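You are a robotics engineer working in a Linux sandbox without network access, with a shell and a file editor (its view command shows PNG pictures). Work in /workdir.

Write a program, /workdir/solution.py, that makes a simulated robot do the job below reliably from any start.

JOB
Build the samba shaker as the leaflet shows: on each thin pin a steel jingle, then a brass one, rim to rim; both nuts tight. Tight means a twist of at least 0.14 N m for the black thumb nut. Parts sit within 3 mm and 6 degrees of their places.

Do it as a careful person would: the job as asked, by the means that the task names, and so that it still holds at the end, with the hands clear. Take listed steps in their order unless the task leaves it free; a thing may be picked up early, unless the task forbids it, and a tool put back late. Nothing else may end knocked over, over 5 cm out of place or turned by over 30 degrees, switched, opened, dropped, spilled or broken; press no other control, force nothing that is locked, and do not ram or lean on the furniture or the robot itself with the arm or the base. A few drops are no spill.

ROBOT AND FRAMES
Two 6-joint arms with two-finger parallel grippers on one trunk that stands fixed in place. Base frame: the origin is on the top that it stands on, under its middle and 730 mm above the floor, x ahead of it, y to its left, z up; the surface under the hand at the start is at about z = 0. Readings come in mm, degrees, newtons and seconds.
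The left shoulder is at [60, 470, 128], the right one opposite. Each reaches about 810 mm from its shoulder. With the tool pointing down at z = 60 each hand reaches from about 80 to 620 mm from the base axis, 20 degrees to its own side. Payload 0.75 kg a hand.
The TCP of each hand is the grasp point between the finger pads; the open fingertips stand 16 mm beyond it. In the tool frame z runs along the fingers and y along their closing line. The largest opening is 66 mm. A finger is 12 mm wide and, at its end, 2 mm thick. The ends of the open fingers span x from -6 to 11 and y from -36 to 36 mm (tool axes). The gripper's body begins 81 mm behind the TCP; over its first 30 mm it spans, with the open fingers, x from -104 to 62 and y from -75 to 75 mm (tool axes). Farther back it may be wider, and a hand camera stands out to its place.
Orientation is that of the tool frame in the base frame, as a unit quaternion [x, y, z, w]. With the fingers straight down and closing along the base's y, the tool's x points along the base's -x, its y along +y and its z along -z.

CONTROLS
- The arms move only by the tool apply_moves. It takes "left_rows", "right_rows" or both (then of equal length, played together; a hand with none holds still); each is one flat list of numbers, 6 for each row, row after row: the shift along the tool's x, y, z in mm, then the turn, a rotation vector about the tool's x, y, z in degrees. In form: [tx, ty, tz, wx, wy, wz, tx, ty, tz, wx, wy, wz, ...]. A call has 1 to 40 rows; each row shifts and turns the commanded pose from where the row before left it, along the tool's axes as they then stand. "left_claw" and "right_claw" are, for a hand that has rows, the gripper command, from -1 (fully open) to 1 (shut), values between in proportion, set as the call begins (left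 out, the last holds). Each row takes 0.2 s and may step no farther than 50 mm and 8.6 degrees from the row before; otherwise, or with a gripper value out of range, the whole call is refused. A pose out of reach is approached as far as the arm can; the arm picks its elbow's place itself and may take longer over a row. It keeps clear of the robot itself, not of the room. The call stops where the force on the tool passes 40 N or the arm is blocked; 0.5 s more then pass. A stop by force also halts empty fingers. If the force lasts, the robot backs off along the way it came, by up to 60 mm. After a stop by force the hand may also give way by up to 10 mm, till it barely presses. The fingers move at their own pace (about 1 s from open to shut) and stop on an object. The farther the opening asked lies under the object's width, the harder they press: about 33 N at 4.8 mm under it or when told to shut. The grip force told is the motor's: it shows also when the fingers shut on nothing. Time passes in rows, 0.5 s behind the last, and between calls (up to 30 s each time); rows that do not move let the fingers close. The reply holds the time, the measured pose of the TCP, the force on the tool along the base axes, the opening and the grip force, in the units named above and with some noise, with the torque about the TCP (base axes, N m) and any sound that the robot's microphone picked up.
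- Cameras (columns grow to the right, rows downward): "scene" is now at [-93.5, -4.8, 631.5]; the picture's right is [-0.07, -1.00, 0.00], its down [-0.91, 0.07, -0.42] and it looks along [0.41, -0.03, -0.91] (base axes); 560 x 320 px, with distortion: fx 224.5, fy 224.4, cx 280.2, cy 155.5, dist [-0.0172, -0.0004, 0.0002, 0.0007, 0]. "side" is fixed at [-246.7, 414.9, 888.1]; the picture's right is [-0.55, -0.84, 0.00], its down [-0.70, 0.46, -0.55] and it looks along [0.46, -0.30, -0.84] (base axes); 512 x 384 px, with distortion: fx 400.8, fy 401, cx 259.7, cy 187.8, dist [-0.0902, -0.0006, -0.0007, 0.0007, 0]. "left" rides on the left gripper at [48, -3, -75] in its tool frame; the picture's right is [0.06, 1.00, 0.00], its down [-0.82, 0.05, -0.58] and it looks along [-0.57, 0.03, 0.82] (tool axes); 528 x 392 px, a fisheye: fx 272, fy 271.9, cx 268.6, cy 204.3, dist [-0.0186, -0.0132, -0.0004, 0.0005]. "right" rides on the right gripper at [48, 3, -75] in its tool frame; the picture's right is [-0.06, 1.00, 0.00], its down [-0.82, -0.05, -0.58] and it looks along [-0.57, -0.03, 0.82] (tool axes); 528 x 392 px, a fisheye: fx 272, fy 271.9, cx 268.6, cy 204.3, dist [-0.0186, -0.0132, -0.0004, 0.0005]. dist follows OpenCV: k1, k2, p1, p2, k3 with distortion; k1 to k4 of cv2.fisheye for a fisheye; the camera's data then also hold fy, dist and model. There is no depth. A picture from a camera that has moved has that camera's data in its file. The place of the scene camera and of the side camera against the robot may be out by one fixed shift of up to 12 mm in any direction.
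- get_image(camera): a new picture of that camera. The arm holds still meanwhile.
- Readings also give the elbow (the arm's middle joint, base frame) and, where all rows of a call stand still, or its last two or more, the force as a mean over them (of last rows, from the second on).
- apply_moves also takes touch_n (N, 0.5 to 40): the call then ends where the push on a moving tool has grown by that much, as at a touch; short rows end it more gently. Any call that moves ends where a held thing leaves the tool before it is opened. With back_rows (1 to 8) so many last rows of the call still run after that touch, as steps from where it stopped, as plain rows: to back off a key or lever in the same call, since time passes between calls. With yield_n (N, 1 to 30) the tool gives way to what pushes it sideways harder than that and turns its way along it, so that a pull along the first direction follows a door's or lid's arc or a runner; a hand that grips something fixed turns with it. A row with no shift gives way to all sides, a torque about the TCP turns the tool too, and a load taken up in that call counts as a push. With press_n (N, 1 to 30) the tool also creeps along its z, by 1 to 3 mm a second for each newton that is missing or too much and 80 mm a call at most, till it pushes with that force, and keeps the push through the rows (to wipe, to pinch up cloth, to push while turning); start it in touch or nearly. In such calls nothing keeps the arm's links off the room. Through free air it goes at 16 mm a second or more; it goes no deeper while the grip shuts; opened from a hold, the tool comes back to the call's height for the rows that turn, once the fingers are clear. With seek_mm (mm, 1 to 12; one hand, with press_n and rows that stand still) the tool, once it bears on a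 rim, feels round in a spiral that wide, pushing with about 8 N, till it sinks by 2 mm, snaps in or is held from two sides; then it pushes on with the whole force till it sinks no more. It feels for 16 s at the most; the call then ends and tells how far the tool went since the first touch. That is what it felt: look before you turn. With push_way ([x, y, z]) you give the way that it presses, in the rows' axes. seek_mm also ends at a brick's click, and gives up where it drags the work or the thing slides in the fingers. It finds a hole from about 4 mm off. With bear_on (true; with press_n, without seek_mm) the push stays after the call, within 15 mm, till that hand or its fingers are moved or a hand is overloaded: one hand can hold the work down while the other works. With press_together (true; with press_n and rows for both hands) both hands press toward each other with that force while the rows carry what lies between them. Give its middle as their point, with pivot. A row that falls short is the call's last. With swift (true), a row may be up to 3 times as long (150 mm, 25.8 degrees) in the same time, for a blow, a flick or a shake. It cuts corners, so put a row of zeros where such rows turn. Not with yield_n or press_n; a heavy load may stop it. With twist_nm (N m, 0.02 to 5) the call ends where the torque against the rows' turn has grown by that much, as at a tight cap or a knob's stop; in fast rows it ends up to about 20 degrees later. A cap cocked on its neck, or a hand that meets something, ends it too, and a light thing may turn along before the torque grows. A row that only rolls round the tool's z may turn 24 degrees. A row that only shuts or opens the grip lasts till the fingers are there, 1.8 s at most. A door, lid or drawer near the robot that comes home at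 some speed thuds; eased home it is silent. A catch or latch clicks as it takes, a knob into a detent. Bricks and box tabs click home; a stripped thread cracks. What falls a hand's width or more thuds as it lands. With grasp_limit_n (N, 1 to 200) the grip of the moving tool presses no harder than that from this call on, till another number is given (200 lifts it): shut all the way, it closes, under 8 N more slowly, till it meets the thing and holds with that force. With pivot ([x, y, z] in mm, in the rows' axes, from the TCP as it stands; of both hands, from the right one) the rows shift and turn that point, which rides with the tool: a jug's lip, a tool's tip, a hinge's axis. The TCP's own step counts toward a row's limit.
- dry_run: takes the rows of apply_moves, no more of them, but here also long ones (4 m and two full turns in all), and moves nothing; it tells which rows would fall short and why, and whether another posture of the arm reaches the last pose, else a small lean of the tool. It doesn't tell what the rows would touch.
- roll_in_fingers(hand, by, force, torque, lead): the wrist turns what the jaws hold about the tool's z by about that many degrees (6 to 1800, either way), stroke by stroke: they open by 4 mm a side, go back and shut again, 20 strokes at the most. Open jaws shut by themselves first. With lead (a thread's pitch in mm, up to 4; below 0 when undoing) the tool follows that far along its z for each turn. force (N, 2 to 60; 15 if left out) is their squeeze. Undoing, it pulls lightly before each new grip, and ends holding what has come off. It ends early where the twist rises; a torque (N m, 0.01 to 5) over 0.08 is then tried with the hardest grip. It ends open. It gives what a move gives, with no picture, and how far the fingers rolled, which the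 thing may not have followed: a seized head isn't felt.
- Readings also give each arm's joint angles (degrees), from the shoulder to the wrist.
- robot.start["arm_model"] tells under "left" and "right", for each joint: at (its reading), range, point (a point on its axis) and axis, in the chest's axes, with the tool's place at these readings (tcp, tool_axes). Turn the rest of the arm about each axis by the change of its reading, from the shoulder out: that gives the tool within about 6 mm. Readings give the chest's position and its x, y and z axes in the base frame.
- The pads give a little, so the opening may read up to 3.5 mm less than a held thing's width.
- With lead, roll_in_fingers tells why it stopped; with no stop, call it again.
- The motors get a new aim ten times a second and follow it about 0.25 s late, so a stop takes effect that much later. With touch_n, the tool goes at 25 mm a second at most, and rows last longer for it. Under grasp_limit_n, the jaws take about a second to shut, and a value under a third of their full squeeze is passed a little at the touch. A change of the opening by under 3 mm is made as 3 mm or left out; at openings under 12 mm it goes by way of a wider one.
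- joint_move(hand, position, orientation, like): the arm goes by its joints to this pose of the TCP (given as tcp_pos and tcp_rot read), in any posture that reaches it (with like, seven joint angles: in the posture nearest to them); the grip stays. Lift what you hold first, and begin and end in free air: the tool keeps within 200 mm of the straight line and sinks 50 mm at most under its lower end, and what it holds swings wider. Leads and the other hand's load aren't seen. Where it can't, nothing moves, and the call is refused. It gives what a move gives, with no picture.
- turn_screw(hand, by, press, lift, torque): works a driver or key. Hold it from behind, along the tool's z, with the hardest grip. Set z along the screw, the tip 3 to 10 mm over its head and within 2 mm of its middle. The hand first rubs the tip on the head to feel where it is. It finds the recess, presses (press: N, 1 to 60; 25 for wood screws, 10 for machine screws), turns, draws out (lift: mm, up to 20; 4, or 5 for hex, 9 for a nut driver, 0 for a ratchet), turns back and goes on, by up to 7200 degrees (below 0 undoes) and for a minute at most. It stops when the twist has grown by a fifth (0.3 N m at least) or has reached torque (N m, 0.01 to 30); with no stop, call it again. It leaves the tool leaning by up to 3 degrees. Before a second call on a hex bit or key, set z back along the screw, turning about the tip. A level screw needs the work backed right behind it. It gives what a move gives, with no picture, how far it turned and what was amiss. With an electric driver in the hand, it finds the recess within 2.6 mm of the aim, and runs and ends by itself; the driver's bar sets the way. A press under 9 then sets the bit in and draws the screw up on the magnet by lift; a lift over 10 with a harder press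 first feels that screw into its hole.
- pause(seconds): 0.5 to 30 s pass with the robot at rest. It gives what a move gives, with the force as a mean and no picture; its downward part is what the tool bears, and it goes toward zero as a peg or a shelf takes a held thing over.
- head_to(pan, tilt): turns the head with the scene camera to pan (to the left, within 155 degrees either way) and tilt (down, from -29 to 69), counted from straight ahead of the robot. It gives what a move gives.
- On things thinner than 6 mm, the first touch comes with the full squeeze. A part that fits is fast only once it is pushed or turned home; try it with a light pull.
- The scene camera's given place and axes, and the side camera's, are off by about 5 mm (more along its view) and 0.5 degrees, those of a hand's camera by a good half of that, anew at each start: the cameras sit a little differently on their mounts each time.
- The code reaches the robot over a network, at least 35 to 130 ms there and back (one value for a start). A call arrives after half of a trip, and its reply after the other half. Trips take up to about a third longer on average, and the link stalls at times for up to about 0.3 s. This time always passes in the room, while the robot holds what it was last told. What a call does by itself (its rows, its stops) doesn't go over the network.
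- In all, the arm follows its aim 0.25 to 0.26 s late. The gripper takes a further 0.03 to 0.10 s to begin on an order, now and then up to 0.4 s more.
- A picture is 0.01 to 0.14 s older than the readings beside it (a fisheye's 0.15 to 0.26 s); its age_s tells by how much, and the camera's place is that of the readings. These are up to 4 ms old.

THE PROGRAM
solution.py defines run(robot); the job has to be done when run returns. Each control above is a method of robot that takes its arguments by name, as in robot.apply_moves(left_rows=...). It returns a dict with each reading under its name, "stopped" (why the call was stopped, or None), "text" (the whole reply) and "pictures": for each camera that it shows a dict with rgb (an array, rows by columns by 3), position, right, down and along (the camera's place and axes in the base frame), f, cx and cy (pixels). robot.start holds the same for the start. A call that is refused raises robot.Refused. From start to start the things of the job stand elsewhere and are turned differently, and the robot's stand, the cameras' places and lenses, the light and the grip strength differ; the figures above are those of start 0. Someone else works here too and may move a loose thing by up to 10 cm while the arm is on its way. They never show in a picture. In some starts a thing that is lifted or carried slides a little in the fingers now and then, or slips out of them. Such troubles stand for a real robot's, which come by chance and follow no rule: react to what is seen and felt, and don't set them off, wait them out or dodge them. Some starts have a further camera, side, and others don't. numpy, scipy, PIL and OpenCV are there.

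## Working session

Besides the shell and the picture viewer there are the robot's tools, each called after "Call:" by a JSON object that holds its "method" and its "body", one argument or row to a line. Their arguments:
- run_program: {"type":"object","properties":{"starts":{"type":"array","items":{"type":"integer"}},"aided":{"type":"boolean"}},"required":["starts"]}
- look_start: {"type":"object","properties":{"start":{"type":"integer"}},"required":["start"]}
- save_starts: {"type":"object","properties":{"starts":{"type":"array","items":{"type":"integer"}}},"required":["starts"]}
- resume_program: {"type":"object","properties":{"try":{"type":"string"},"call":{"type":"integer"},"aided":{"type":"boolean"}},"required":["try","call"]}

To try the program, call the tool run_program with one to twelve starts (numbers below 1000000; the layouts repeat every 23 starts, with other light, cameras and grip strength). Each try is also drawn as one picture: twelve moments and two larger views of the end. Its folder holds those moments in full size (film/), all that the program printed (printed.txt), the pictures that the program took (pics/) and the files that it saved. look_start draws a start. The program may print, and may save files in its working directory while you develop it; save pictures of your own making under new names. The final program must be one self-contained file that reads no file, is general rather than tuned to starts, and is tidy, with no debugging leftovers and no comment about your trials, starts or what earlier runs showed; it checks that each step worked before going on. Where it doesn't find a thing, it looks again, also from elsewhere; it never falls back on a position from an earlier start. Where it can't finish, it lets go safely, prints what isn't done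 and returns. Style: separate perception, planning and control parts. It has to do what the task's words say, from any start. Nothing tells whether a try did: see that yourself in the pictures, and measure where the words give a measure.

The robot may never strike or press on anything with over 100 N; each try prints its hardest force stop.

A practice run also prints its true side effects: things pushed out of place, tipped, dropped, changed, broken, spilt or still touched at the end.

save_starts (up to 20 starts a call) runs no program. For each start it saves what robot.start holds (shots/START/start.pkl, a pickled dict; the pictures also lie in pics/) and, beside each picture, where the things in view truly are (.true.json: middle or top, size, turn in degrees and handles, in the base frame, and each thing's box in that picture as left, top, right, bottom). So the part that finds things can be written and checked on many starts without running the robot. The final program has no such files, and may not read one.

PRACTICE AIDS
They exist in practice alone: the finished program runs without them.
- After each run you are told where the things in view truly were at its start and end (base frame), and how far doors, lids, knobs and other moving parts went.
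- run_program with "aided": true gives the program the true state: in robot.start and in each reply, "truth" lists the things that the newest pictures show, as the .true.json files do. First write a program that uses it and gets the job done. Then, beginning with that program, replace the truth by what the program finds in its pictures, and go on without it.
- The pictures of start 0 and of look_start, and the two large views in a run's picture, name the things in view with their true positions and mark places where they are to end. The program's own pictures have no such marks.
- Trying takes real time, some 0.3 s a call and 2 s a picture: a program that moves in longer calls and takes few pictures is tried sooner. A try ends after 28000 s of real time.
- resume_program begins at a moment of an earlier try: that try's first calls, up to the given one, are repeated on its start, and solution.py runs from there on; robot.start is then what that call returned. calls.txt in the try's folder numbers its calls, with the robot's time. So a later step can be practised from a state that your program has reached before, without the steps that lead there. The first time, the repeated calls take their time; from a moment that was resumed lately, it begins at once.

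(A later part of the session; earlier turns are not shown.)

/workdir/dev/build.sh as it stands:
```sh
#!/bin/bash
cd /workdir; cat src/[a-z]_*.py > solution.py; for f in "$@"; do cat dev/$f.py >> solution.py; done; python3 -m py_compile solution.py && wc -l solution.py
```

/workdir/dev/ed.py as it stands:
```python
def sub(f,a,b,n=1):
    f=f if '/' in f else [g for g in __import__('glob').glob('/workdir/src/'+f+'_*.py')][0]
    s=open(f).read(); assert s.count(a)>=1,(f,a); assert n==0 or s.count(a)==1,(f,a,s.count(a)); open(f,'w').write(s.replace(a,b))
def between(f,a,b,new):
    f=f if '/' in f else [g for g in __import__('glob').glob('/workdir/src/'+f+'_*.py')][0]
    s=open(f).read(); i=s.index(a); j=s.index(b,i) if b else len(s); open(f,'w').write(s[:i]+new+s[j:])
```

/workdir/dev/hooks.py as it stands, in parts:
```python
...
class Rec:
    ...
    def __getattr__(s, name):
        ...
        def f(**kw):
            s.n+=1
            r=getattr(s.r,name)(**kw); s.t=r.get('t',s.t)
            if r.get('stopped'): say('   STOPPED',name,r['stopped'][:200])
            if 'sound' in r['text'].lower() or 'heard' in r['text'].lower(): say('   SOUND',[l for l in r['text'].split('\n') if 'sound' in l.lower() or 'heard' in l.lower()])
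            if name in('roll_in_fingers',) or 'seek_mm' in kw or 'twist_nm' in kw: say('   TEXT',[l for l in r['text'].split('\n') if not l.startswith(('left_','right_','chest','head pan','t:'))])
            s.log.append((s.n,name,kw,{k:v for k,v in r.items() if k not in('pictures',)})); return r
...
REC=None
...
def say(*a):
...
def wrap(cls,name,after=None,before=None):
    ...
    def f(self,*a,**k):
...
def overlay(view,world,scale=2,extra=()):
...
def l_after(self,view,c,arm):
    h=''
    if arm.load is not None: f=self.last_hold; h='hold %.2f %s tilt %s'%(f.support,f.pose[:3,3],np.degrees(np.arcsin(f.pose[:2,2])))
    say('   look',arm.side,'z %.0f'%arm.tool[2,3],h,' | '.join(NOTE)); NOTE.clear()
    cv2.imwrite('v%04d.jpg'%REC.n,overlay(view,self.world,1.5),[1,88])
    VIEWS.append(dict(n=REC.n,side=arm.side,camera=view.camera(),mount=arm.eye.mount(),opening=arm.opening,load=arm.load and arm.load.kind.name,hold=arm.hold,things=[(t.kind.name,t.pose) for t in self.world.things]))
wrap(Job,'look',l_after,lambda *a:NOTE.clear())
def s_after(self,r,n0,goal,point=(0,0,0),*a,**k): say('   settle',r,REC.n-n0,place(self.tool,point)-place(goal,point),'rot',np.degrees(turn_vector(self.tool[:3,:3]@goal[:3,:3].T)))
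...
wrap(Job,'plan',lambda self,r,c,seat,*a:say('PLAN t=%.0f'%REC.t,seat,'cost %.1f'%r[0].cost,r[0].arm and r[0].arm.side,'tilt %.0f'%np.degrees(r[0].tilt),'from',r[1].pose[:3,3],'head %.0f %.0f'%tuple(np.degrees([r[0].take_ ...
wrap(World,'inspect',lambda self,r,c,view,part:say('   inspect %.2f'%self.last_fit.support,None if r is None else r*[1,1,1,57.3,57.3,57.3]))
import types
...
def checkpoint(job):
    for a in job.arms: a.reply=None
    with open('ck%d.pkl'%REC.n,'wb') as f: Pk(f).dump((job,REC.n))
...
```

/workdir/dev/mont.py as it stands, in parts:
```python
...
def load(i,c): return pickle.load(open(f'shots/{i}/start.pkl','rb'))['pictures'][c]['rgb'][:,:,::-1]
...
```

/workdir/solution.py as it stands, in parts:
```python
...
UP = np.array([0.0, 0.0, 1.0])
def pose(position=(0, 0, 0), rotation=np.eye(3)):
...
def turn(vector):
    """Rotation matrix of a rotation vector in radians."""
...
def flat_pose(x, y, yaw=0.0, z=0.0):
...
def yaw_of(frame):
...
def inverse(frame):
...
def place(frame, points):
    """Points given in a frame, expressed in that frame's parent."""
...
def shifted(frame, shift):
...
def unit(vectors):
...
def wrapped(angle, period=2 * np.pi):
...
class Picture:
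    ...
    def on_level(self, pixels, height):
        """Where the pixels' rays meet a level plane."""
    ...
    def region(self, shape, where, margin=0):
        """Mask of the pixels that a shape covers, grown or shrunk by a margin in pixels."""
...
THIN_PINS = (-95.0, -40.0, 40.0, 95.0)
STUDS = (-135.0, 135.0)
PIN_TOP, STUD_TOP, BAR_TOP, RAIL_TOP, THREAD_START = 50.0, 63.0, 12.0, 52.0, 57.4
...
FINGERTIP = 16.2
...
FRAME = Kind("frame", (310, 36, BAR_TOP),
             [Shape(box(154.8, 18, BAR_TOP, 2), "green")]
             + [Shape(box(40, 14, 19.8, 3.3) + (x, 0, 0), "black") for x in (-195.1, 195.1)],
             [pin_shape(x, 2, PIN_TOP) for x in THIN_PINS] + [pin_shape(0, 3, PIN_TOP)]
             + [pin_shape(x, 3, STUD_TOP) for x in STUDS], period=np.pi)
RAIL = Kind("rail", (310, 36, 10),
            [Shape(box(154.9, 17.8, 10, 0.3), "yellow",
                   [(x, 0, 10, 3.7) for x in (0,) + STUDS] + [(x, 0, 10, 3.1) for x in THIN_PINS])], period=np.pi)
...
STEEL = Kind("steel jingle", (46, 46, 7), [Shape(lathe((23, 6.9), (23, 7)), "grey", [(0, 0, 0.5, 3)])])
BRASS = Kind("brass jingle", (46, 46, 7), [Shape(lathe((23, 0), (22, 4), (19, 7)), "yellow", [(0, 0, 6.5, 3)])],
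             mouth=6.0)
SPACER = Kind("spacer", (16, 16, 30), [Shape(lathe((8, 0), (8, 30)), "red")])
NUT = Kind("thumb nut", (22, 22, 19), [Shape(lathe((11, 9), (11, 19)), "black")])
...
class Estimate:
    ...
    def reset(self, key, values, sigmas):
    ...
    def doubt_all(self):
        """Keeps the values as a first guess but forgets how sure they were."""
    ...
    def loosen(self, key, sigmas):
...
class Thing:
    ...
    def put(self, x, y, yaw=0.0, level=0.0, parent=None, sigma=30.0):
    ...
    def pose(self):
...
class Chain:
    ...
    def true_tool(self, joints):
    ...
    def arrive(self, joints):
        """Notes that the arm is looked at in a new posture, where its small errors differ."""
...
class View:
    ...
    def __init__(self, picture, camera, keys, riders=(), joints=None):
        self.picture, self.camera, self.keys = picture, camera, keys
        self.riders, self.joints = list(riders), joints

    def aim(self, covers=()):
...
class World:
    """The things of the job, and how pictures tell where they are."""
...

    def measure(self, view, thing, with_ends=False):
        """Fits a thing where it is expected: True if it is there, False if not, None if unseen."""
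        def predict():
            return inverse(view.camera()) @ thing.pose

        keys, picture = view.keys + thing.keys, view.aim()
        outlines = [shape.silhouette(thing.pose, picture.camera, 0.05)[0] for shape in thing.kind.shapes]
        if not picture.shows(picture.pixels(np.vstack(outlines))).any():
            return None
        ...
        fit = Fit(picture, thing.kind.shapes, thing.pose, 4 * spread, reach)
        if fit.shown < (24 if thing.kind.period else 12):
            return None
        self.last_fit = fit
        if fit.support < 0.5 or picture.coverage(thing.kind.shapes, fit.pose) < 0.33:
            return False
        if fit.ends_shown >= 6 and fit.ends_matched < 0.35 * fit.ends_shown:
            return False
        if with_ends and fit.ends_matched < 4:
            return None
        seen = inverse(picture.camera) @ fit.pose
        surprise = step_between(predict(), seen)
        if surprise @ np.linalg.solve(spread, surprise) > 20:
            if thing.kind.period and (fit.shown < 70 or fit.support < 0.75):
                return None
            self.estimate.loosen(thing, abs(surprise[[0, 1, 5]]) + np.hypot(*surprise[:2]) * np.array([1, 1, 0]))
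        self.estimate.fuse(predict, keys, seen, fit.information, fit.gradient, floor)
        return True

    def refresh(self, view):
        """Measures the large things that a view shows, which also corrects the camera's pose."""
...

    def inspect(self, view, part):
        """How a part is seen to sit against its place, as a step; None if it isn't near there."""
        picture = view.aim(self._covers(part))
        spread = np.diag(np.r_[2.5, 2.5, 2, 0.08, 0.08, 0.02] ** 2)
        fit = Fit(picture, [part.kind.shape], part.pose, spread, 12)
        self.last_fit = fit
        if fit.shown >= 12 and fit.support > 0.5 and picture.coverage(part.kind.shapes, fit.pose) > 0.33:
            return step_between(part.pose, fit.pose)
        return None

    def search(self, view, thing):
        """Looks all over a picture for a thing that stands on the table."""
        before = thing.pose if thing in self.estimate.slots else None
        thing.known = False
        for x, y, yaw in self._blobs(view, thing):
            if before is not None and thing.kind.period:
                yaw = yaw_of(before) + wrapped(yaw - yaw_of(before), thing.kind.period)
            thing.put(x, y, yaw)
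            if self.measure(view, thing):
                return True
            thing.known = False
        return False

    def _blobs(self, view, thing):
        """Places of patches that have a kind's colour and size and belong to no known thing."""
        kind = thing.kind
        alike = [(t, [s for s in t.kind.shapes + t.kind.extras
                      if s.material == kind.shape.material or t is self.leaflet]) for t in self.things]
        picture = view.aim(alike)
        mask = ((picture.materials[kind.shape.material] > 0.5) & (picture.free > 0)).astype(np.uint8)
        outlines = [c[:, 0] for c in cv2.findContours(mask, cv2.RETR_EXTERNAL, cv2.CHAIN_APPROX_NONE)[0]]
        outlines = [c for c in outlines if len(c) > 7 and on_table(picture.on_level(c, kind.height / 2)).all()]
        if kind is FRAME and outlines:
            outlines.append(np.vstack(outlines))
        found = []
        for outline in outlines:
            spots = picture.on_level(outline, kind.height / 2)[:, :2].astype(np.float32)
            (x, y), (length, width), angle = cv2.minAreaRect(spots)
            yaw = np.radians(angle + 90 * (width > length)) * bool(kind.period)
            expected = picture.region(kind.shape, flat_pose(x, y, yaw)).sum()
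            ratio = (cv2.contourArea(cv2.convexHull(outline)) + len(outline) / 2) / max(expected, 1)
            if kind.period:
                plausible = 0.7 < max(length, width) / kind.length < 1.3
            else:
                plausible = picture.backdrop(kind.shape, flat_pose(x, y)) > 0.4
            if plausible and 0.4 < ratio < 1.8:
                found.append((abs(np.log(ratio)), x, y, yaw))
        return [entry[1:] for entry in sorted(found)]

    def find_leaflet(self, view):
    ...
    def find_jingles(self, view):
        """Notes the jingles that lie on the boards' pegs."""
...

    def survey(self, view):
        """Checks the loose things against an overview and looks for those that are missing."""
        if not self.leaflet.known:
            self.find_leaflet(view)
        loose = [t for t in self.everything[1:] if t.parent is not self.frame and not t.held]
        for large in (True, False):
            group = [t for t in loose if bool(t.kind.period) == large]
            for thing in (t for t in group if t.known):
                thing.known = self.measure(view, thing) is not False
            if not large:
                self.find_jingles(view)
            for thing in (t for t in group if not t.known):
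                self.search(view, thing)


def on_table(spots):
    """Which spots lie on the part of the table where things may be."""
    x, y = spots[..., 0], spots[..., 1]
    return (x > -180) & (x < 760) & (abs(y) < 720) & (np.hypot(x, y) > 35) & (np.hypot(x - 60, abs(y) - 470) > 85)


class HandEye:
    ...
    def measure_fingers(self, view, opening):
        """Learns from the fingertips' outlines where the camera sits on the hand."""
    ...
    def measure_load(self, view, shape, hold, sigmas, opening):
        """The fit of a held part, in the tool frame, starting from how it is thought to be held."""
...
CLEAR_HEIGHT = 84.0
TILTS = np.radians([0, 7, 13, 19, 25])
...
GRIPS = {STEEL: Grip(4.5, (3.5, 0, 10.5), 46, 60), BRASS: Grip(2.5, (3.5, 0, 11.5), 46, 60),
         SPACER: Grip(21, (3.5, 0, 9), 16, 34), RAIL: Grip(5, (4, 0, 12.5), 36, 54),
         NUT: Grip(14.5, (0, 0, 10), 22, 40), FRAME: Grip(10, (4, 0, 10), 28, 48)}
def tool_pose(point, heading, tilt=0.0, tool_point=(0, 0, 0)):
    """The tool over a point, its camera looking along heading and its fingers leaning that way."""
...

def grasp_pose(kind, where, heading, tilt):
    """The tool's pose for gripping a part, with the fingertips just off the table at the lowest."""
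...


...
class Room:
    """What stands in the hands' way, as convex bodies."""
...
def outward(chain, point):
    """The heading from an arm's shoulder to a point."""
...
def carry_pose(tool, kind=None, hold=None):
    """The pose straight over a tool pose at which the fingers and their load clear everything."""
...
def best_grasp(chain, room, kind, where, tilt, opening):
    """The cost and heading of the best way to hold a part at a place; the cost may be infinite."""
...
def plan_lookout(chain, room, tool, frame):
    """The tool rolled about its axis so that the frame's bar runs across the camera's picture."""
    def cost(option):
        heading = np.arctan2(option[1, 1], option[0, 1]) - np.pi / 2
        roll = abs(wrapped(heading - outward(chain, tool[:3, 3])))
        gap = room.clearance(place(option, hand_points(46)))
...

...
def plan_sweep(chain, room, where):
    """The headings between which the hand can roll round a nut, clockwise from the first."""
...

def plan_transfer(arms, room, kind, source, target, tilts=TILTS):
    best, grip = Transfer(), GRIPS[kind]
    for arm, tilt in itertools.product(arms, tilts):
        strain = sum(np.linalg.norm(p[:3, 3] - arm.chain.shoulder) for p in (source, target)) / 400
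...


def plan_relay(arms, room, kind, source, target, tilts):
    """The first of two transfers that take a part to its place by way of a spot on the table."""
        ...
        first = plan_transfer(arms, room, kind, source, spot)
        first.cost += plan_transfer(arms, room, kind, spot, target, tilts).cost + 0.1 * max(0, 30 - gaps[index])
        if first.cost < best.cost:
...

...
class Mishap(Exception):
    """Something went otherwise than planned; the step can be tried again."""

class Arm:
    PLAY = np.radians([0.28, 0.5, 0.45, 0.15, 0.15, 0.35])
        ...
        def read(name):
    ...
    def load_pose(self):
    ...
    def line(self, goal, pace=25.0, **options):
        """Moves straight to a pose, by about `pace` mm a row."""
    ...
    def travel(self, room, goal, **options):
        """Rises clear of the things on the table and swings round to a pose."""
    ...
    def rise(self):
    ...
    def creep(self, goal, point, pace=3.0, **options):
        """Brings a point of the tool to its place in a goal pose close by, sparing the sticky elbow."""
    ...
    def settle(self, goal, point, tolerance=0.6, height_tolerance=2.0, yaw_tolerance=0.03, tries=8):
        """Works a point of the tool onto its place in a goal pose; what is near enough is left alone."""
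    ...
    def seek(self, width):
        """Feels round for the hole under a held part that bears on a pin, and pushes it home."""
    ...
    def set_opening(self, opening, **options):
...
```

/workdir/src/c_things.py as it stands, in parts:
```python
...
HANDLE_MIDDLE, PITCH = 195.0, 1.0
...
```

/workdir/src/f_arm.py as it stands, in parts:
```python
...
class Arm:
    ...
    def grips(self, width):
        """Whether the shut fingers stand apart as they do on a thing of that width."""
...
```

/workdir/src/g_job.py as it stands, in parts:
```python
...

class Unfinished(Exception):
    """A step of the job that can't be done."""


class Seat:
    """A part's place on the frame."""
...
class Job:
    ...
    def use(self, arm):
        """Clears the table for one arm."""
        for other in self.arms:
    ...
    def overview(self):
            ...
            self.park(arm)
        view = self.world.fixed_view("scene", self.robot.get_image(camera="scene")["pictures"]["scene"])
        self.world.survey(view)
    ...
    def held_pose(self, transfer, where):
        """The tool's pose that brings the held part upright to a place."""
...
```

```bash
cd /workdir && cat > src/g_bench.py <<'E'


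# ======================================================================================
# CONTROL: the single actions of the two arms at the table
# ======================================================================================


class Bench:
    """Looking round, and taking things up and putting them down."""

    def __init__(self, robot):
        self.robot, self.world = robot, World()
        self.arms = [Arm(robot, side, self.world.estimate) for side in ("left", "right")]
        self.active = list(self.arms)

    def room(self, without=None):
        return Room([t for t in self.world.things if t is not without])

    def park(self, arm):
        if arm in self.active:
            heading = np.sign(arm.chain.shoulder[1]) * 0.6
            point = place(flat_pose(*arm.chain.shoulder[:2], heading), (225, 0, 260))
            arm.travel(self.room(), tool_pose(point, heading))
            self.active.remove(arm)

    def use(self, arm):
        """Clears the table for one arm."""
        for other in self.arms:
            if other is not arm:
                self.park(other)
        self.active = [arm]

    def fixed_view(self, camera):
        return self.world.fixed_view(camera, self.robot.get_image(camera=camera)["pictures"][camera])

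    def overview(self):
        """Parks both arms and checks where everything is."""
        for arm in self.arms:
            self.park(arm)
        view = self.fixed_view("scene")
        self.world.survey(view)
        return view

    def other_views(self):
        """Views of the table from ever new places."""
        if "side" in self.robot.start["pictures"]:
            yield self.fixed_view("side")
        for arm in self.arms:
            side = np.sign(arm.chain.shoulder[1])
            for bearing, span, roll in ((0.2, 300, 0), (-0.6, 400, 0), (-1.1, 400, 0), (-1.5, 330, 0), (0.9, 280, 0)):
                self.use(arm)
                point = place(flat_pose(*arm.chain.shoulder[:2], side * bearing), (span, 0, 240))
                arm.travel(self.room(), tool_pose(point, side * bearing + roll, 0.15))
                yield self.look(arm)

    def find(self, found):
        """Looks for missing things, also from elsewhere, until `found` says that it is enough."""
        if not found():
            self.overview()
        if not found():
            for view in self.other_views():
                self.world.find_missing(view)
                if found():
                    break
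        return found()

    def calibrate(self):
        """Learns from views of the large things where the hands and the cameras truly are."""
        self.robot.head_to(pan=0, tilt=62)
        for arm in self.arms:
            arm.line(shifted(arm.tool, np.array([-40, 0, max(0, 270 - arm.tool[2, 3])])), opening=66)
        scene, views = self.overview(), []
        if not self.find(lambda: self.world.frame.known):
            raise Unfinished("the frame is nowhere to be seen")
        for arm in self.arms:
            self.use(arm)
            near = min((place(self.world.frame.pose, (x, 0, 0)) for x in (-150, 150)),
                       key=lambda p: np.linalg.norm(p - arm.chain.shoulder))
            heading = outward(arm.chain, near)
            span = np.linalg.norm((near - arm.chain.shoulder)[:2])
            for more, height, roll, tilt in ((-20, 200, 0, 0), (20, 150, 1.3, 0), (60, 130, -1.3, 0), (90, 120, 0, 0.2)):
                point = place(flat_pose(*arm.chain.shoulder[:2], heading), (np.clip(span + more, 220, 520), 0, height))
                arm.travel(self.room(), tool_pose(point, heading + roll, tilt))
                views.append((arm, self.look(arm)))
        self.world.estimate.doubt_all()
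        self.world.refresh(scene)
        for index, (arm, view) in enumerate(views):
            arm.chain.arrive(view.joints)
            if index % 4 == 0:
                arm.eye.measure_fingers(view, arm.opening)
            self.world.refresh(view)

    def look(self, arm):
        """A hand camera's view, with the load and the large things in it measured."""
        view = arm.look()
        if arm.load is not None:
            shape = arm.load.kind.shape
            if not arm.grips(GRIPS[arm.load.kind].width):
                raise Mishap(f"the {arm.load.kind.name} has slipped out")
            arm.hold = arm.eye.measure_load(view, shape, arm.hold, arm.opening)
            view.riders.append((shape, lambda: arm.chain.true_tool(view.joints) @ arm.hold))
        view.found = self.world.refresh(view)
        return view

    def pick(self, transfer, part):
        arm, grip = transfer.arm, GRIPS[part.kind]

        def grasp():
            heading = transfer.take_heading
            if part.kind.period:
                heading += wrapped(yaw_of(part.pose) - heading, np.pi)
            return grasp_pose(part.kind, part.pose, heading, transfer.tilt)

        def sight():
            if not self.world.measure(self.look(arm), part):
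                raise Mishap(f"the {part.kind.name} is not where it was")

        self.use(arm)
        arm.travel(self.room(), carry_pose(grasp()), opening=grip.opening)
        sight()
        arm.line(shifted(grasp(), UP * (part.kind.height + 14)))
        sight()
        arm.line(shifted(grasp(), UP * 6), 10)
        arm.settle(shifted(grasp(), UP * 6), grip.tool_point, 1.0, 2.0)
        arm.line(shifted(grasp(), UP * 1), 5)
        arm.settle(grasp(), grip.tool_point, 0.8, 1.1)
        arm.hold = inverse(arm.tool) @ part.pose
        arm.hold[1, 3] = 0
        arm.set_opening(0)
        if not arm.grips(grip.width):
            raise Mishap(f"the fingers have missed the {part.kind.name}")
        arm.load, part.held, part.known = part, True, False
        arm.rise()
        self.look(arm)

    def release(self, arm):
        part = arm.load
        arm.set_opening(GRIPS[part.kind].width + 8)
        arm.load, part.held = None, False
        return part

    def put_down(self, transfer):
        arm = transfer.arm
        self.use(arm)
        arm.travel(self.room(), carry_pose(held_pose(transfer, transfer.target), arm.load.kind, arm.hold))
        self.look(arm)
        goal = held_pose(transfer, transfer.target)
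        lowest = min(0, place(goal, [(-1, 0, FINGERTIP), (9, 0, FINGERTIP)])[:, 2].min())
        arm.line(shifted(goal, UP * (10 - lowest)), 15)
        arm.line(shifted(goal, UP * (2 - lowest)), 4)
        arm.settle(shifted(goal, UP * (0.5 - lowest)), arm.hold[:3, 3], 3, 0.8)
        where = arm.load_pose
        self.release(arm).put(*where[:2, 3], yaw_of(where), sigma=3)
        arm.rise()

    def recover(self):
        """After a mishap: lets go of all but a well held part, rises and looks at everything anew."""
        for arm in self.active:
            if arm.load is not None and not arm.grips(GRIPS[arm.load.kind].width):
                arm.load.held, arm.load = False, None
            if arm.load is None:
                arm.set_opening(min(66, max(arm.opening + 8, 32)))
            arm.rise()
        if self.world.frame.known:
            self.world.estimate.loosen(self.world.frame, (3, 3, 0.02))
        self.overview()


class Mounter:
    """Slips a held part over its pin or pins."""

    def __init__(self, bench, transfer, seat):
        self.bench, self.transfer, self.seat = bench, transfer, seat
        self.arm, self.world, self.frame = transfer.arm, bench.world, bench.world.frame
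        self.touch = seat.pin_top - seat.kind.mouth

    def above(self, height, aside=0.0):
        return held_pose(self.transfer, self.frame.pose @ flat_pose(self.seat.along, aside, z=height))

    @property
    def mouth(self):
        return place(self.arm.hold, UP * self.seat.kind.mouth)

    def sight_frame(self):
        arm, room = self.arm, self.bench.room()
        if self.seat.kind is RAIL:
            lookout = self.above(CLEAR_HEIGHT, 50 * np.sign(place(inverse(self.frame.pose), arm.chain.shoulder)[1]))
        else:
            lookout = plan_lookout(arm.chain, room, self.above(CLEAR_HEIGHT), self.frame.pose)
        arm.travel(room, lookout)
        if not self.world.shows_frame(self.bench.look(arm)):
            raise Mishap("the frame is not where it was")

    def hover(self):
        self.arm.travel(self.bench.room(), self.above(CLEAR_HEIGHT))
        self.arm.line(self.above(self.touch + 10), 12)
        self.bench.look(self.arm)
        self.arm.settle(self.above(self.touch + 6), self.mouth, yaw_tolerance=0.003 if self.seat.kind is RAIL else 0.05)

    def slip_on(self):
        """Lowers the part, feeling for the hole if it stalls, and tells whether it got down to its seat."""
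        arm, seat = self.arm, self.seat
        depth = 4 + np.linalg.norm(arm.tool[:3, 3] - arm.chain.shoulder) / 160
        arm.creep(self.above(self.touch - depth), self.mouth, free=False)
        if seat.level + 2 < self.touch - depth and arm.load_pose[2, 3] < self.touch - depth / 2:
            arm.line(self.above(seat.level + 2), 6, free=False)
        for _ in range(2):
            before = arm.load_pose[2, 3]
            if before < seat.level + seat.near_enough:
                break
            arm.seek(3)
            self.world.estimate.loosen(self.frame, (4, 4, 0.02))
            if arm.load_pose[2, 3] > before - 3:
                break
        self.world.estimate.loosen(self.frame, (1, 1, 0.006))
        return arm.load_pose[2, 3] < seat.level + seat.near_enough

    def mount(self):
        """Returns the part, let go at its seat."""
        self.bench.use(self.arm)
        for _ in range(2):
            self.sight_frame()
            self.hover()
            if self.slip_on():
                part = self.bench.release(self.arm)
                part.put(self.seat.along, 0, level=self.seat.level, parent=self.frame, sigma=0.6)
                if part.kind is RAIL:
                    self.world.estimate.reset(part, 0, (0.5, 0.5, 0.003))
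                return part
        raise Mishap(f"the {self.seat} doesn't go on")

    def sits_well(self, part):
        """Looks, from several sides if need be, whether the part sits at its seat."""
        self.arm.rise()
        over = self.arm.tool
        for roll in (0, 0.8, -0.8):
            if roll:
                self.arm.travel(self.bench.room(), shifted(over @ flat_pose(0, 0, roll), UP * 10))
            if self.world.sits_well(self.bench.look(self.arm), part):
                return True
        return False


class NutDriver:
    """Screws a nut down with one hand while the other holds the frame by its far handle."""

    FIRM, TIGHT = 0.25, 0.18
    LAST_TURN, MOST_TURNS = np.radians(27), 11

    def __init__(self, bench, seat):
        self.bench, self.seat, self.nut = bench, seat, seat.part
        self.world, self.frame = bench.world, bench.world.frame
        self.arm, self.holder = sorted(bench.arms, key=lambda a: np.linalg.norm(self.nut.pose[:3, 3] - a.chain.shoulder))

    def hold_frame(self):
        arm, grip, bench = self.holder, GRIPS[FRAME], self.bench

        def grasp():
            handle = self.frame.pose @ flat_pose(-np.sign(self.seat.along) * HANDLE_MIDDLE, 0)
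            return grasp_pose(FRAME, handle, best_grasp(arm.chain, bench.room(), FRAME, handle, 0, grip.opening)[1], 0)

        bench.use(arm)
        arm.travel(bench.room(), carry_pose(grasp()), opening=grip.opening)
        if not self.world.shows_frame(bench.look(arm)):
            raise Mishap("the frame is not where it was")
        arm.line(shifted(grasp(), UP * 30))
        bench.look(arm)
        arm.line(shifted(grasp(), UP * 3), 10)
        arm.settle(grasp(), grip.tool_point, 0.8, 2.5)
        arm.set_opening(0)
        if not arm.grips(grip.width + 1):
            raise Mishap("the fingers have missed the handle")
        self.world.estimate.loosen(self.frame, (1, 1, 0.006))

    def grasp(self, heading):
        return grasp_pose(NUT, self.nut.pose, heading, 0)

    def reach_nut(self, heading):
        arm, bench = self.arm, self.bench
        bench.active.append(arm)
        arm.travel(bench.room(), plan_lookout(arm.chain, bench.room(), carry_pose(self.grasp(heading)), self.frame.pose),
                   opening=GRIPS[NUT].opening)
        view = bench.look(arm)
        if not (self.world.shows_frame(view) and self.world.inspect(view, self.nut) is not None):
            raise Mishap("the nut is not seen on its stud")
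        arm.line(self.grasp(heading_of(arm.tool)), 8)

    def snug(self, friction):
        """Turns on by small steps until the nut is firm; returns the twist reached, in N m."""
        twists = [0.0]
        for _ in range(9):
            self.arm.roll(self.LAST_TURN / 9, 0.03)
            twists.append(self.arm.twist - friction)
            if np.mean(twists[-2:]) > self.FIRM:
                break
        return max(np.convolve(twists, (0.5, 0.5)))

    def screw_down(self, first, last):
        """Turns the nut stroke by stroke between two headings and tells whether it got tight."""
        arm, frictions, turned = self.arm, [], 0.0
        natural = (first + last) / 2
        while turned < 2 * np.pi * self.MOST_TURNS:
            arm.roll(natural + wrapped(heading_of(arm.tool) - natural) - first)
            frictions.append(abs(arm.twist))
            self.world.estimate.loosen(self.frame, (1, 1, 0.004))
            self.bench.look(arm)
            arm.settle(self.grasp(first), GRIPS[NUT].tool_point, 1.2, 1.5, 0.1, 3)
            arm.set_opening(0)
            if not arm.grips(GRIPS[NUT].width):
                raise Mishap("the fingers have missed the nut")
            start, stroke = arm.joints[5], max(first - last - self.LAST_TURN, 0.5)
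            stopped = arm.roll(stroke, 0.17, PITCH * stroke / (2 * np.pi), twist_nm=0.1)
            turned += max(arm.joints[5] - start, 1)
            tight = stopped and self.snug(np.mean(frictions)) > self.TIGHT
            self.nut.level = max(RAIL_TOP, self.nut.level - PITCH * (arm.joints[5] - start) / (2 * np.pi))
            arm.set_opening(GRIPS[NUT].width + 11)
            if tight:
                return True
        return False

    def tighten(self):
        """Tells whether the nut ends tight and down on the rail."""
        self.hold_frame()
        first, last = plan_sweep(self.arm.chain, self.bench.room(self.nut), self.nut.pose)
        self.reach_nut((first + last) / 2)
        tight = self.screw_down(first, last)
        self.nut.level = RAIL_TOP
        self.arm.rise()
        self.holder.set_opening(GRIPS[FRAME].opening)
        self.holder.rise()
        self.world.estimate.loosen(self.frame, (1, 1, 0.006))
        self.arm.travel(self.bench.room(), plan_lookout(
            self.arm.chain, self.bench.room(), carry_pose(self.grasp((first + last) / 2)), self.frame.pose))
        return self.world.sits_well(self.bench.look(self.arm), self.nut) and tight
E
rm src/g_job.py; cat > src/h_job.py <<'E'


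# ======================================================================================
# THE JOB
# ======================================================================================


class Seat:
    """A part's place on the frame."""

    def __init__(self, kind, along, level):
        self.kind, self.along, self.level = kind, along, level
        self.pin_top = STUD_TOP if along in STUDS or kind is RAIL else PIN_TOP
        self.near_enough = 2.2 if kind is NUT else 7.5
        self.part, self.done = None, False

    def __str__(self):
        return f"{self.kind.name} at {self.along:+.0f} mm along the frame"


class Job:
    """The leaflet's steps in their order, each tried again after a mishap."""

    ATTEMPTS = 8

    def __init__(self, robot):
        self.bench = Bench(robot)
        self.world = self.bench.world
        self.seats = ([Seat(STEEL, x, BAR_TOP) for x in THIN_PINS] + [Seat(BRASS, x, BAR_TOP + 7) for x in THIN_PINS]
                      + [Seat(SPACER, x, BAR_TOP) for x in (0.0,) + STUDS] + [Seat(RAIL, 0.0, 42.0)]
                      + [Seat(NUT, x, THREAD_START) for x in STUDS])
        self.transfer = None

    def spare(self, kind):
        return [t for t in self.world.things if t.kind is kind and t.parent is not self.world.frame]

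    def plan(self, seat):
        """The cheapest way to bring a part to a seat, or else a step nearer to it."""
        target = self.world.frame.pose @ flat_pose(seat.along, 0, z=seat.level)
        for planner in (plan_transfer, plan_relay):
            plans = [(planner(self.bench.arms, self.bench.room(t), t.kind, t.pose, target), t) for t in self.spare(seat.kind)]
            transfer, part = min(plans, key=lambda entry: entry[0].cost)
            if transfer.cost < np.inf:
                return transfer, part
        raise Unfinished(f"no {seat.kind.name} can be brought to its place")

    def advance(self, seat):
        """Does the next thing that a seat needs."""
        bench, world = self.bench, self.world
        if not bench.find(lambda: world.frame.known):
            raise Unfinished("the frame is nowhere to be seen")
        if seat.part is not None:
            seat.done = NutDriver(bench, seat).tighten()
            return
        if self.transfer is None or self.transfer.arm.load is None:
            if not bench.find(lambda: self.spare(seat.kind)):
                raise Unfinished(f"no {seat.kind.name} is to be seen")
            self.transfer, part = self.plan(seat)
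            bench.pick(self.transfer, part)
        if self.transfer.target[2, 3] < 1:
            bench.put_down(self.transfer)
            return
        mounter = Mounter(bench, self.transfer, seat)
        part = mounter.mount()
        if not mounter.sits_well(part):
            part.known, part.parent = False, None
            raise Unfinished(f"the {seat} is not seen at its seat")
        seat.part, seat.done = part, seat.kind is not NUT

    def fill(self, seat):
        troubled = False
        for _ in range(self.ATTEMPTS):
            try:
                if troubled:
                    self.bench.recover()
                troubled = False
                self.advance(seat)
            except Mishap as mishap:
                print(f"Trying again: {mishap}")
                troubled = True
            if seat.done:
                return
        raise Unfinished(f"the {seat} could not be fitted")

    def assemble(self):
        for seat in self.seats:
            if not seat.done:
                self.fill(seat)
        self.bench.overview()

    def build(self):
        self.bench.calibrate()
        self.assemble()


def run(robot):
    Job(robot).build()
E
python3 - <<'E'
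exec(open('dev/ed.py').read())
sub('f','''class Arm:''','''class Unfinished(Exception):
    """A step of the job that can't be done."""


class Arm:''')
sub('e','''def grasp_pose(''','''def heading_of(tool):
    return float(np.arctan2(tool[1, 1], tool[0, 1]) - np.pi / 2)


def grasp_pose(''')
sub('e','''        heading = np.arctan2(option[1, 1], option[0, 1]) - np.pi / 2
''','''        heading = heading_of(option)
''')
sub('e','''def plan_transfer(arms, room, kind, source, target, tilts=TILTS):''','''def held_pose(transfer, where):
    """The tool's pose that brings the held part upright to a place."""
    hold, tool = transfer.arm.hold, tool_pose(np.zeros(3), transfer.give_heading, transfer.tilt)
    axis = np.cross((tool @ hold)[:3, 2], UP)
    rotation = turn(unit(axis) * np.arcsin(np.linalg.norm(axis))) @ tool[:3, :3]
    if transfer.arm.load.kind.period:
        rotation = turn(UP * wrapped(yaw_of(where) - yaw_of(rotation @ hold[:3, :3]), np.pi)) @ rotation
    return pose(where[:3, 3] - rotation @ hold[:3, 3], rotation)


def plan_transfer(arms, room, kind, source, target):''')
sub('e','itertools.product(arms, tilts)','itertools.product(arms, TILTS)')
sub('e','def plan_relay(arms, room, kind, source, target, tilts):','def plan_relay(arms, room, kind, source, target):')
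sub('e','spot, target, tilts).cost','spot, target).cost')
sub('d','def measure(self, view, thing, with_ends=False):','def measure(self, view, thing):')
sub('d','''        if with_ends and fit.ends_matched < 4:
            return None
''','')
sub('d','''        self.riders, self.joints = list(riders), joints
''','''        self.riders, self.joints, self.found = list(riders), joints, {}
''')
sub('d','''    def inspect(self''','''    def shows_frame(self, view):
        """Whether a refreshed view has borne out the frame's place."""
        mounted = [t for t, found in view.found.items() if found and t.parent is self.frame]
        return bool(view.found.get(self.frame)) or self.rail in mounted or len(mounted) >= 2

    def sits_well(self, view, part):
        step = self.inspect(view, part)
        return step is not None and np.hypot(*step[:2]) < 3 and abs(step[2]) < 3.5

    def inspect(self''')
between('d','''    def survey(self''','''def on_table(''','''    def survey(self, view):
        """Checks the loose things against an overview and looks for those that are missing."""
        if not self.leaflet.known:
            self.find_leaflet(view)
        self.find_missing(view, check=True)

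    def find_missing(self, view, check=False):
        loose = [t for t in self.everything[1:] if t.parent is not self.frame and not t.held]
        for large in (True, False):
            group = [t for t in loose if bool(t.kind.period) == large]
            for thing in (t for t in group if t.known and check):
                thing.known = self.measure(view, thing) is not False
            if not large:
                self.find_jingles(view)
            for thing in (t for t in group if not t.known):
                self.search(view, thing)


''')
sub('d','''        for x, y, yaw in self._blobs(view, thing):''','''        kind, level = (RAIL, self.rail.level) if thing is self.rail.parent else (thing.kind, 0.0)
        for x, y, yaw in self._blobs(view, kind, level):''')
sub('d','''    def _blobs(self, view, thing):''','''    def _blobs(self, view, kind, level):''')
sub('d','''        kind = thing.kind
        alike''','''        middle = level + kind.height / 2
        alike''')
sub('d','picture.on_level(c, kind.height / 2)','picture.on_level(c, middle)')
sub('d','picture.on_level(outline, kind.height / 2)','picture.on_level(outline, middle)')
sub('d','picture.region(kind.shape, flat_pose(x, y, yaw))','picture.region(kind.shape, flat_pose(x, y, yaw, level))')
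h='dev/hooks.py'
sub(h,"""f=self.last_hold; h='hold %.2f %s tilt %s'%(f.support,f.pose[:3,3],np.degrees(np.arcsin(f.pose[:2,2])))""","""f,g=arm.eye.last_hold; h='hold %.2f/%.2f %s tilt %s'%(f.support,g.support,arm.hold[:3,3],np.degrees(np.arcsin(arm.hold[:2,2])))""")
sub(h,"wrap(Job,'look'","wrap(Bench,'look'")
sub(h,"for a in job.arms","for a in job.bench.arms",0)
sub(h,"wrap(World,'inspect'","""wrap(Arm,'roll',lambda self,r,c,a,*b,**k:say('   roll %.0f'%np.degrees(a),r,'at %.0f'%np.degrees(self.joints[5]),'M',self.twist,'F',self.force))
wrap(NutDriver,'snug',lambda self,r,c,f:say('! snug %.2f friction %.2f level %.1f'%(r,f,self.nut.level)))
def o_after(self,view,c):
    cv2.imwrite('v%04d.jpg'%REC.n,overlay(view,self.world,2),[1,88]); say('   overview missing',[t.kind.name for t in self.world.everything if not t.known and not t.held])
wrap(Bench,'overview',o_after)
def print(*a,**k):
    import builtins
    if 'file' not in k and not str(a[0]).startswith('['): say('!',*a)
    else: builtins.print(*a,**k)
wrap(World,'inspect'""")
sub(h,"""or 'seek_mm' in kw or 'twist_nm' in kw:""","""or 'seek_mm' in kw:""")
sub(h,"if r.get('stopped'): say(","if r.get('stopped') and 'torque grew' not in r['stopped']: say(")
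E
dev/build.sh hooks; python3 -m pyflakes solution.py 2>/dev/null | head
```

```text
1760 solution.py
```

```bash
cd /workdir && sed -i 's/arm.grips(grip.width + 1)/arm.grips(grip.width)/' src/g_bench.py && dev/build.sh hooks
```

```text
1760 solution.py
```

Call:
{"method": "run_program", "body": {
  "starts": [1,2,3],
  "aided": true
}}

```text
start 1: the program ran to its end; ended at 292 s after 179 calls; force stops 0; side effects: none; picture: runs/018_start1/film.png
truly, at the start (base frame, mm): green shaker frame middle [309.0, -30.0, 32.0], turned -90.0 degrees; steel jingle middle [413.0, 197.0, 28.0], turned -84.0 degrees; steel jingle middle [491.0, 205.0, 28.0], turned -84.0 degrees; steel jingle middle [421.0, 120.0, 28.0], turned -84.0 degrees; steel jingle middle [499.0, 128.0, 28.0], turned -84.0 degrees; brass jingle middle [375.0, -342.0, 23.0], turned -91.0 degrees; brass jingle middle [453.0, -343.0, 23.0], turned -91.0 degrees; brass jingle middle [374.0, -420.0, 23.0], turned -91.0 degrees; brass jingle middle [452.0, -421.0, 23.0], turned -91.0 degrees; red spacer middle [124.0, 122.0, 15.0], turned 178.0 degrees; red spacer middle [224.0, -107.0, 15.0], turned -128.0 degrees; red spacer middle [222.0, -506.0, 15.0], turned -86.0 degrees; yellow top rail middle [444.0, -102.0, 5.0], turned -67.0 degrees; black thumb nut middle [358.0, -559.0, 10.0], turned -104.0 degrees; black thumb nut middle [297.0, -354.0, 10.0], turned -16.0 degrees; jingle peg board middle [456.0, 162.0, 16.0], turned -84.0 degrees
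truly, at the end (base frame, mm): green shaker frame middle [310.0, -33.0, 32.0], turned -89.0 degrees; steel jingle middle [311.0, -129.0, 16.0], turned -127.0 degrees; steel jingle middle [489.0, 206.0, 28.0], turned -85.0 degrees; steel jingle middle [310.0, -74.0, 16.0], turned -123.0 degrees; steel jingle middle [497.0, 129.0, 28.0], turned -84.0 degrees; brass jingle middle [375.0, -342.0, 23.0], turned -91.0 degrees; brass jingle middle [453.0, -343.0, 23.0], turned -91.0 degrees; brass jingle middle [374.0, -420.0, 23.0], turned -91.0 degrees; brass jingle middle [452.0, -421.0, 23.0], turned -91.0 degrees; red spacer middle [124.0, 122.0, 15.0], turned 178.0 degrees; red spacer middle [224.0, -107.0, 15.0], turned -128.0 degrees; red spacer middle [222.0, -506.0, 15.0], turned -86.0 degrees; yellow top rail middle [444.0, -102.0, 5.0], turned -67.0 degrees; black thumb nut middle [358.0, -559.0, 10.0], turned -104.0 degrees; black thumb nut middle [297.0, -354.0, 10.0], turned -16.0 degrees; jingle peg board middle [454.0, 164.0, 16.0], turned -84.0 degrees
[109] ! Trying again: the steel jingle is not where it was
[119] ! Trying again: the steel jingle is not where it was
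[129] ! Trying again: the steel jingle is not where it was
[139] ! Trying again: the steel jingle is not where it was
[149] ! Trying again: the steel jingle is not where it was
[159] ! Trying again: the steel jingle is not where it was
[169] ! Trying again: the steel jingle is not where it was
[179] ! Trying again: the steel jingle is not where it was
Traceback (most recent call last):
  File "solution.py", line 1649, in assemble
    self.fill(seat)
    ~~~~~~~~~^^^^^^
  File "solution.py", line 1685, in f
    r=f0(self,*a,**k)
  File "solution.py", line 1644, in fill
    raise Unfinished(f"the {seat} could not be fitted")
sol.Unfinished: the steel jingle at +40 mm along the frame could not be fitted
[179] END robot t 292 real 275 cpu 20

start 2: the program ran to its end; ended at 1308 s after 780 calls; force stops 0; side effects: shaker frame is still touched; picture: runs/018_start2/film.png
truly, at the start (base frame, mm): green shaker frame middle [215.0, -50.0, 32.0], turned -90.0 degrees; steel jingle middle [304.0, 275.0, 28.0], turned -99.0 degrees; steel jingle middle [381.0, 264.0, 28.0], turned -99.0 degrees; steel jingle middle [292.0, 198.0, 28.0], turned -99.0 degrees; steel jingle middle [370.0, 187.0, 28.0], turned -99.0 degrees; brass jingle middle [294.0, -301.0, 23.0], turned -83.0 degrees; brass jingle middle [371.0, -291.0, 23.0], turned -83.0 degrees; brass jingle middle [303.0, -379.0, 23.0], turned -83.0 degrees; brass jingle middle [381.0, -369.0, 23.0], turned -83.0 degrees; red spacer middle [108.0, 335.0, 15.0], turned 36.0 degrees; red spacer middle [109.0, -78.0, 15.0], turned 13.0 degrees; red spacer middle [168.0, -124.0, 15.0], turned -23.0 degrees; yellow top rail middle [352.0, -46.0, 5.0], turned -75.0 degrees; black thumb nut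 middle [222.0, -466.0, 10.0], turned -110.0 degrees; black thumb nut middle [120.0, -38.0, 10.0], turned -8.0 degrees; jingle peg board middle [337.0, 231.0, 16.0], turned -99.0 degrees
truly, at the end (base frame, mm): green shaker frame middle [203.0, -43.0, 32.0], turned -92.0 degrees; steel jingle middle [200.0, -139.0, 16.0], turned -138.0 degrees; steel jingle middle [205.0, -3.0, 16.0], turned -157.0 degrees; steel jingle middle [202.0, -84.0, 16.0], turned -139.0 degrees; steel jingle middle [206.0, 52.0, 16.0], turned -143.0 degrees; brass jingle middle [202.0, -82.0, 23.0], turned -40.0 degrees; brass jingle middle [208.0, 52.0, 23.0], turned -27.0 degrees; brass jingle middle [200.0, -137.0, 23.0], turned -42.0 degrees; brass jingle middle [205.0, -2.0, 23.0], turned -18.0 degrees; red spacer middle [204.0, -43.0, 27.0], turned 39.0 degrees; red spacer middle [198.0, -179.0, 27.0], turned -7.0 degrees; red spacer middle [208.0, 91.0, 27.0], turned -76.0 degrees; yellow top rail middle [203.0, -43.0, 47.0], turned -92.0 degrees; black thumb nut middle [199.0, -178.0, 61.0], turned -59.0 degrees; black thumb nut middle [208.0, 92.0, 62.0], turned -97.0 degrees; jingle peg board middle [334.0, -338.0, 16.0], turned -83.0 degrees
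[85]    STOPPED apply_moves stopped in row 2 (left hand): it sank and bears again, or is held from two sides; the commanded pose is now the measured one
[268] ! Trying again: the spacer is not where it was
[278] ! Trying again: the spacer is not where it was
[288] ! Trying again: the spacer is not where it was
[406] ! Trying again: the frame is not where it was
[420]    STOPPED apply_moves stopped in row 2 (right hand): it sank and bears again, or is held from two sides; the commanded pose is now the measured one
[535] ! snug 0.28 friction 0.05 level 52.0
[648] ! Trying again: the fingers have missed the nut
[685] ! Trying again: the fingers have missed the nut
[705] ! Trying again: the nut is not seen on its stud
[722] ! Trying again: the nut is not seen on its stud
[741] ! Trying again: the nut is not seen on its stud
[759] ! Trying again: the nut is not seen on its stud
[780] ! Trying again: the nut is not seen on its stud
Traceback (most recent call last):
  File "solution.py", line 1649, in assemble
    self.fill(seat)
    ~~~~~~~~~^^^^^^
  File "solution.py", line 1685, in f
    r=f0(self,*a,**k)
  File "solution.py", line 1644, in fill
    raise Unfinished(f"the {seat} could not be fitted")
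sol.Unfinished: the thumb nut at +135 mm along the frame could not be fitted
[780] END robot t 1308 real 2370 cpu 69

start 3: the program ran to its end; ended at 657 s after 372 calls; force stops 0; side effects: none; picture: runs/018_start3/film.png
truly, at the start (base frame, mm): green shaker frame middle [265.0, 0.0, 32.0], turned -90.0 degrees; steel jingle middle [354.0, 312.0, 28.0], turned -99.0 degrees; steel jingle middle [431.0, 299.0, 28.0], turned -99.0 degrees; steel jingle middle [342.0, 235.0, 28.0], turned -99.0 degrees; steel jingle middle [419.0, 222.0, 28.0], turned -99.0 degrees; brass jingle middle [328.0, -175.0, 23.0], turned -88.0 degrees; brass jingle middle [406.0, -173.0, 23.0], turned -88.0 degrees; brass jingle middle [331.0, -253.0, 23.0], turned -88.0 degrees; brass jingle middle [409.0, -250.0, 23.0], turned -88.0 degrees; red spacer middle [386.0, 115.0, 15.0], turned -44.0 degrees; red spacer middle [250.0, 322.0, 15.0], turned -93.0 degrees; red spacer middle [560.0, -232.0, 15.0], turned 54.0 degrees; yellow top rail middle [131.0, -57.0, 5.0], turned 99.0 degrees; black thumb nut middle [186.0, -297.0, 10.0], turned 80.0 degrees; black thumb nut middle [423.0, -331.0, 10.0], turned -39.0 degrees; jingle peg board middle [369.0, -213.0, 16.0], turned -88.0 degrees
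truly, at the end (base frame, mm): green shaker frame middle [276.0, -28.0, 32.0], turned -89.0 degrees; steel jingle middle [279.0, -123.0, 16.0], turned -160.0 degrees; steel jingle middle [276.0, 13.0, 16.0], turned -156.0 degrees; steel jingle middle [278.0, -67.0, 16.0], turned -142.0 degrees; steel jingle middle [274.0, 68.0, 16.0], turned -156.0 degrees; brass jingle middle [276.0, -66.0, 23.0], turned -87.0 degrees; brass jingle middle [406.0, -175.0, 23.0], turned -89.0 degrees; brass jingle middle [278.0, -121.0, 23.0], turned -83.0 degrees; brass jingle middle [280.0, 17.0, 36.0], turned -47.0 degrees; red spacer middle [386.0, 115.0, 15.0], turned -44.0 degrees; red spacer middle [250.0, 322.0, 15.0], turned -93.0 degrees; red spacer middle [560.0, -232.0, 15.0], turned 54.0 degrees; yellow top rail middle [131.0, -57.0, 5.0], turned 99.0 degrees; black thumb nut middle [186.0, -297.0, 10.0], turned 80.0 degrees; black thumb nut middle [423.0, -331.0, 10.0], turned -39.0 degrees; jingle peg board middle [367.0, -214.0, 16.0], turned -89.0 degrees
[269]    STOPPED apply_moves stopped in row 2 (right hand): it sank and bears again, or is held from two sides; the commanded pose is now the measured one
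[270]    STOPPED apply_moves stopped in row 2 (right hand): it sank and bears again, or is held from two sides; the commanded pose is now the measured one
[288]    STOPPED apply_moves stopped in row 2 (right hand): it sank and bears again, or is held from two sides; the commanded pose is now the measured one
[289] ! Trying again: the brass jingle at +40 mm along the frame doesn't go on
[328] ! Trying again: the brass jingle at +40 mm along the frame doesn't go on
Traceback (most recent call last):
  File "solution.py", line 1685, in f
    r=f0(self,*a,**k)
  File "solution.py", line 1638, in fill
    self.advance(seat)
    ~~~~~~~~~~~~^^^^^^
  File "solution.py", line 1628, in advance
    raise Unfinished(f"the {seat} is not seen at its seat")
sol.Unfinished: the brass jingle at +40 mm along the frame is not seen at its seat
[372] END robot t 657 real 1069 cpu 30
```

```bash
cd /workdir && sed -n '1,200p' runs/018_start1/log.txt | cut -c1-190 | awk 'NR<20 || NR>44' | head -50; ls runs/018_start1 | tr '\n' ' '
```

```text
[8]    overview missing []
[11]    look left z 197  peg 1.00  | peg 1.00  | rai 0.99 [-0.5  0.6 -0.2] | fra 1.00 [0.1 0.1 0.3]
[14]    look left z 149  peg 0.99  | rai 0.90 [ 3.3  1.1 -2.5] | fra 0.99 [-0.7 -0.8  1.7]
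[17]    look left z 129  peg 0.97  | rai 0.90 [-0.9 -0.3  1.7] | fra 0.62 [-1.1  0.1 -1.7]
[20]    look left z 117  peg 0.98  | peg 1.00  | rai 0.92 [-0.5 -0.6 -0.1] | fra 0.99 [-0.2  0.1 -1.5]
[24]    look right z 198  peg 0.83  | peg 0.97  | rai 1.00 [-0.4 -0.5 -0. ] | fra 1.00 [ 0.7  1.  -0.3]
[27]    look right z 151  rai 1.00 [-0.1  0.4  2.5] | fra 0.71 [0.2 0.9 0. ]
[30]    look right z 128  peg 0.98  | rai 0.97 [-0.6  0.4  0.7] | fra 0.89 [-0.7 -0.4  0. ]
[33]    look right z 117  peg 0.98  | rai 0.94 [-0.3 -0.1  0.3] | fra 0.99 [-0.4  0.  -0.6]
[33] PLAN t=72 steel jingle at -95 mm along the frame cost 7.1 left tilt 25 from [413.2 198.3  24. ] head -38 -82 to [ 309.1 -124.6   12. ]
[37]    look left z 98  peg 0.93  | rai 1.00 [-0.9  0.   0.5] | fra 0.75 [-0.6  0.2  0.4]
[37]    measure ste 0.88 [-0.3  0.5  0.6]
[40]    look left z 60  peg 0.96  | fra 0.52 [-0.3  0.2  0.1]
[40]    measure ste 0.80 [-0.5  0.6  0. ]
[41]    settle True 0 [-0.2 -0.3 -0.5] rot [ 0.1 -0.2 -0.2]
[42]    settle True 0 [-0.4  0.2  0.5] rot [ 0.  -0.2 -0.1]
[43]    opening 0 -> 44.0
[46]    look left z 101 hold 0.90/0.91 [ 4.7  0.1 15.3] tilt [-25.8   0.2] peg 0.78  | rai 0.88 [-0.3 -0.2  0.2] | fra 0.74 [-0.2 -0.2  0.2]
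[49]    look left z 100 hold 0.88/0.86 [ 4.7  0.1 15.3] tilt [-25.7   0.3] peg 1.00  | rai 1.00 [-0.9  0.   0.1] | fra 1.00 [ 0.3 -0.2  0.6]
[106]    look left z 98  peg 0.86  | rai 0.74 [ 1.5 -0.4  0.7]
[106]    measure ste 0.80 [-0.1  0.7 -0.2]
[109]    look left z 64  peg!!! 0.00 
[109]    measure ste!!! 0.64 [-0.5 -0.5  0.6]
[109] ! Trying again: the steel jingle is not where it was
[110]    opening 66 -> 66.0
[113]    overview missing []
[113] PLAN t=191 steel jingle at +40 mm along the frame cost 3.2 left tilt 0 from [490.1 207.4  24. ] head -31 -92 to [310.    8.7  12. ]
[116]    look left z 97  peg 0.87  | rai 0.73 [ 0.3 -0.4  0.2]
[116]    measure ste 0.68 [-0.2 -0.3 -0.4]
[119]    look left z 58  peg!!! 0.00 
[119]    measure ste!!! 0.66 [-0.2 -0.3  0.6]
[119] ! Trying again: the steel jingle is not where it was
[120]    opening 66 -> 66.0
[123]    overview missing []
[123] PLAN t=206 steel jingle at +40 mm along the frame cost 3.2 left tilt 0 from [489.8 207.3  24. ] head -31 -92 to [309.9   8.8  12. ]
[126]    look left z 97  peg 0.90  | rai 0.77 [ 0.9 -0.4  0.4]
[126]    measure ste 0.74 [-0.   0.2 -0.4]
[129]    look left z 60  peg!!! 0.00 
[129]    measure ste!!! 0.64 [-0.1 -0.1  0.6]
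[129] ! Trying again: the steel jingle is not where it was
[130]    opening 66 -> 66.0
[133]    overview missing []
[133] PLAN t=221 steel jingle at +40 mm along the frame cost 3.2 left tilt 0 from [489.7 207.3  24. ] head -31 -92 to [310.    8.6  12. ]
[136]    look left z 97  peg 0.89  | rai 0.90 [ 1.7 -0.1  0.8]
[136]    measure ste 0.69 [-0.4 -0.4 -0.1]
[139]    look left z 60  peg!!! 0.00 
[139]    measure ste!!! 0.64 [-0.2 -0.2  0.4]
[139] ! Trying again: the steel jingle is not where it was
[140]    opening 66 -> 66.0
[143]    overview missing []
calls.txt ck102.pkl ck33.pkl ck61.pkl film film.png log.pkl log.txt pics printed.txt solution.py v0008.jpg v0011.jpg v0014.jpg v0017.jpg v0020.jpg v0024.jpg v0027.jpg v0030.jpg v0033.jpg v0037.jpg v0040.jpg v0046.jpg v0049.jpg v0053.jpg v0061.jpg v0065.jpg v0068.jpg v0082.jpg v0085.jpg v0089.jpg v0102.jpg v0106.jpg v0109.jpg v0113.jpg v0116.jpg v0119.jpg v0123.jpg v0126.jpg v0129.jpg v0133.jpg v0136.jpg v0139.jpg v0143.jpg v0146.jpg v0149.jpg v0153.jpg v0156.jpg v0159.jpg v0163.jpg v0166.jpg v0169.jpg v0173.jpg v0176.jpg v0179.jpg 
```

```bash
cd /workdir && R=runs/018_start1; python3 dev/m.py m1 0.75 3 $R/v0106.jpg $R/v0109.jpg $R/v0040.jpg
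```

```text
(no output)
```

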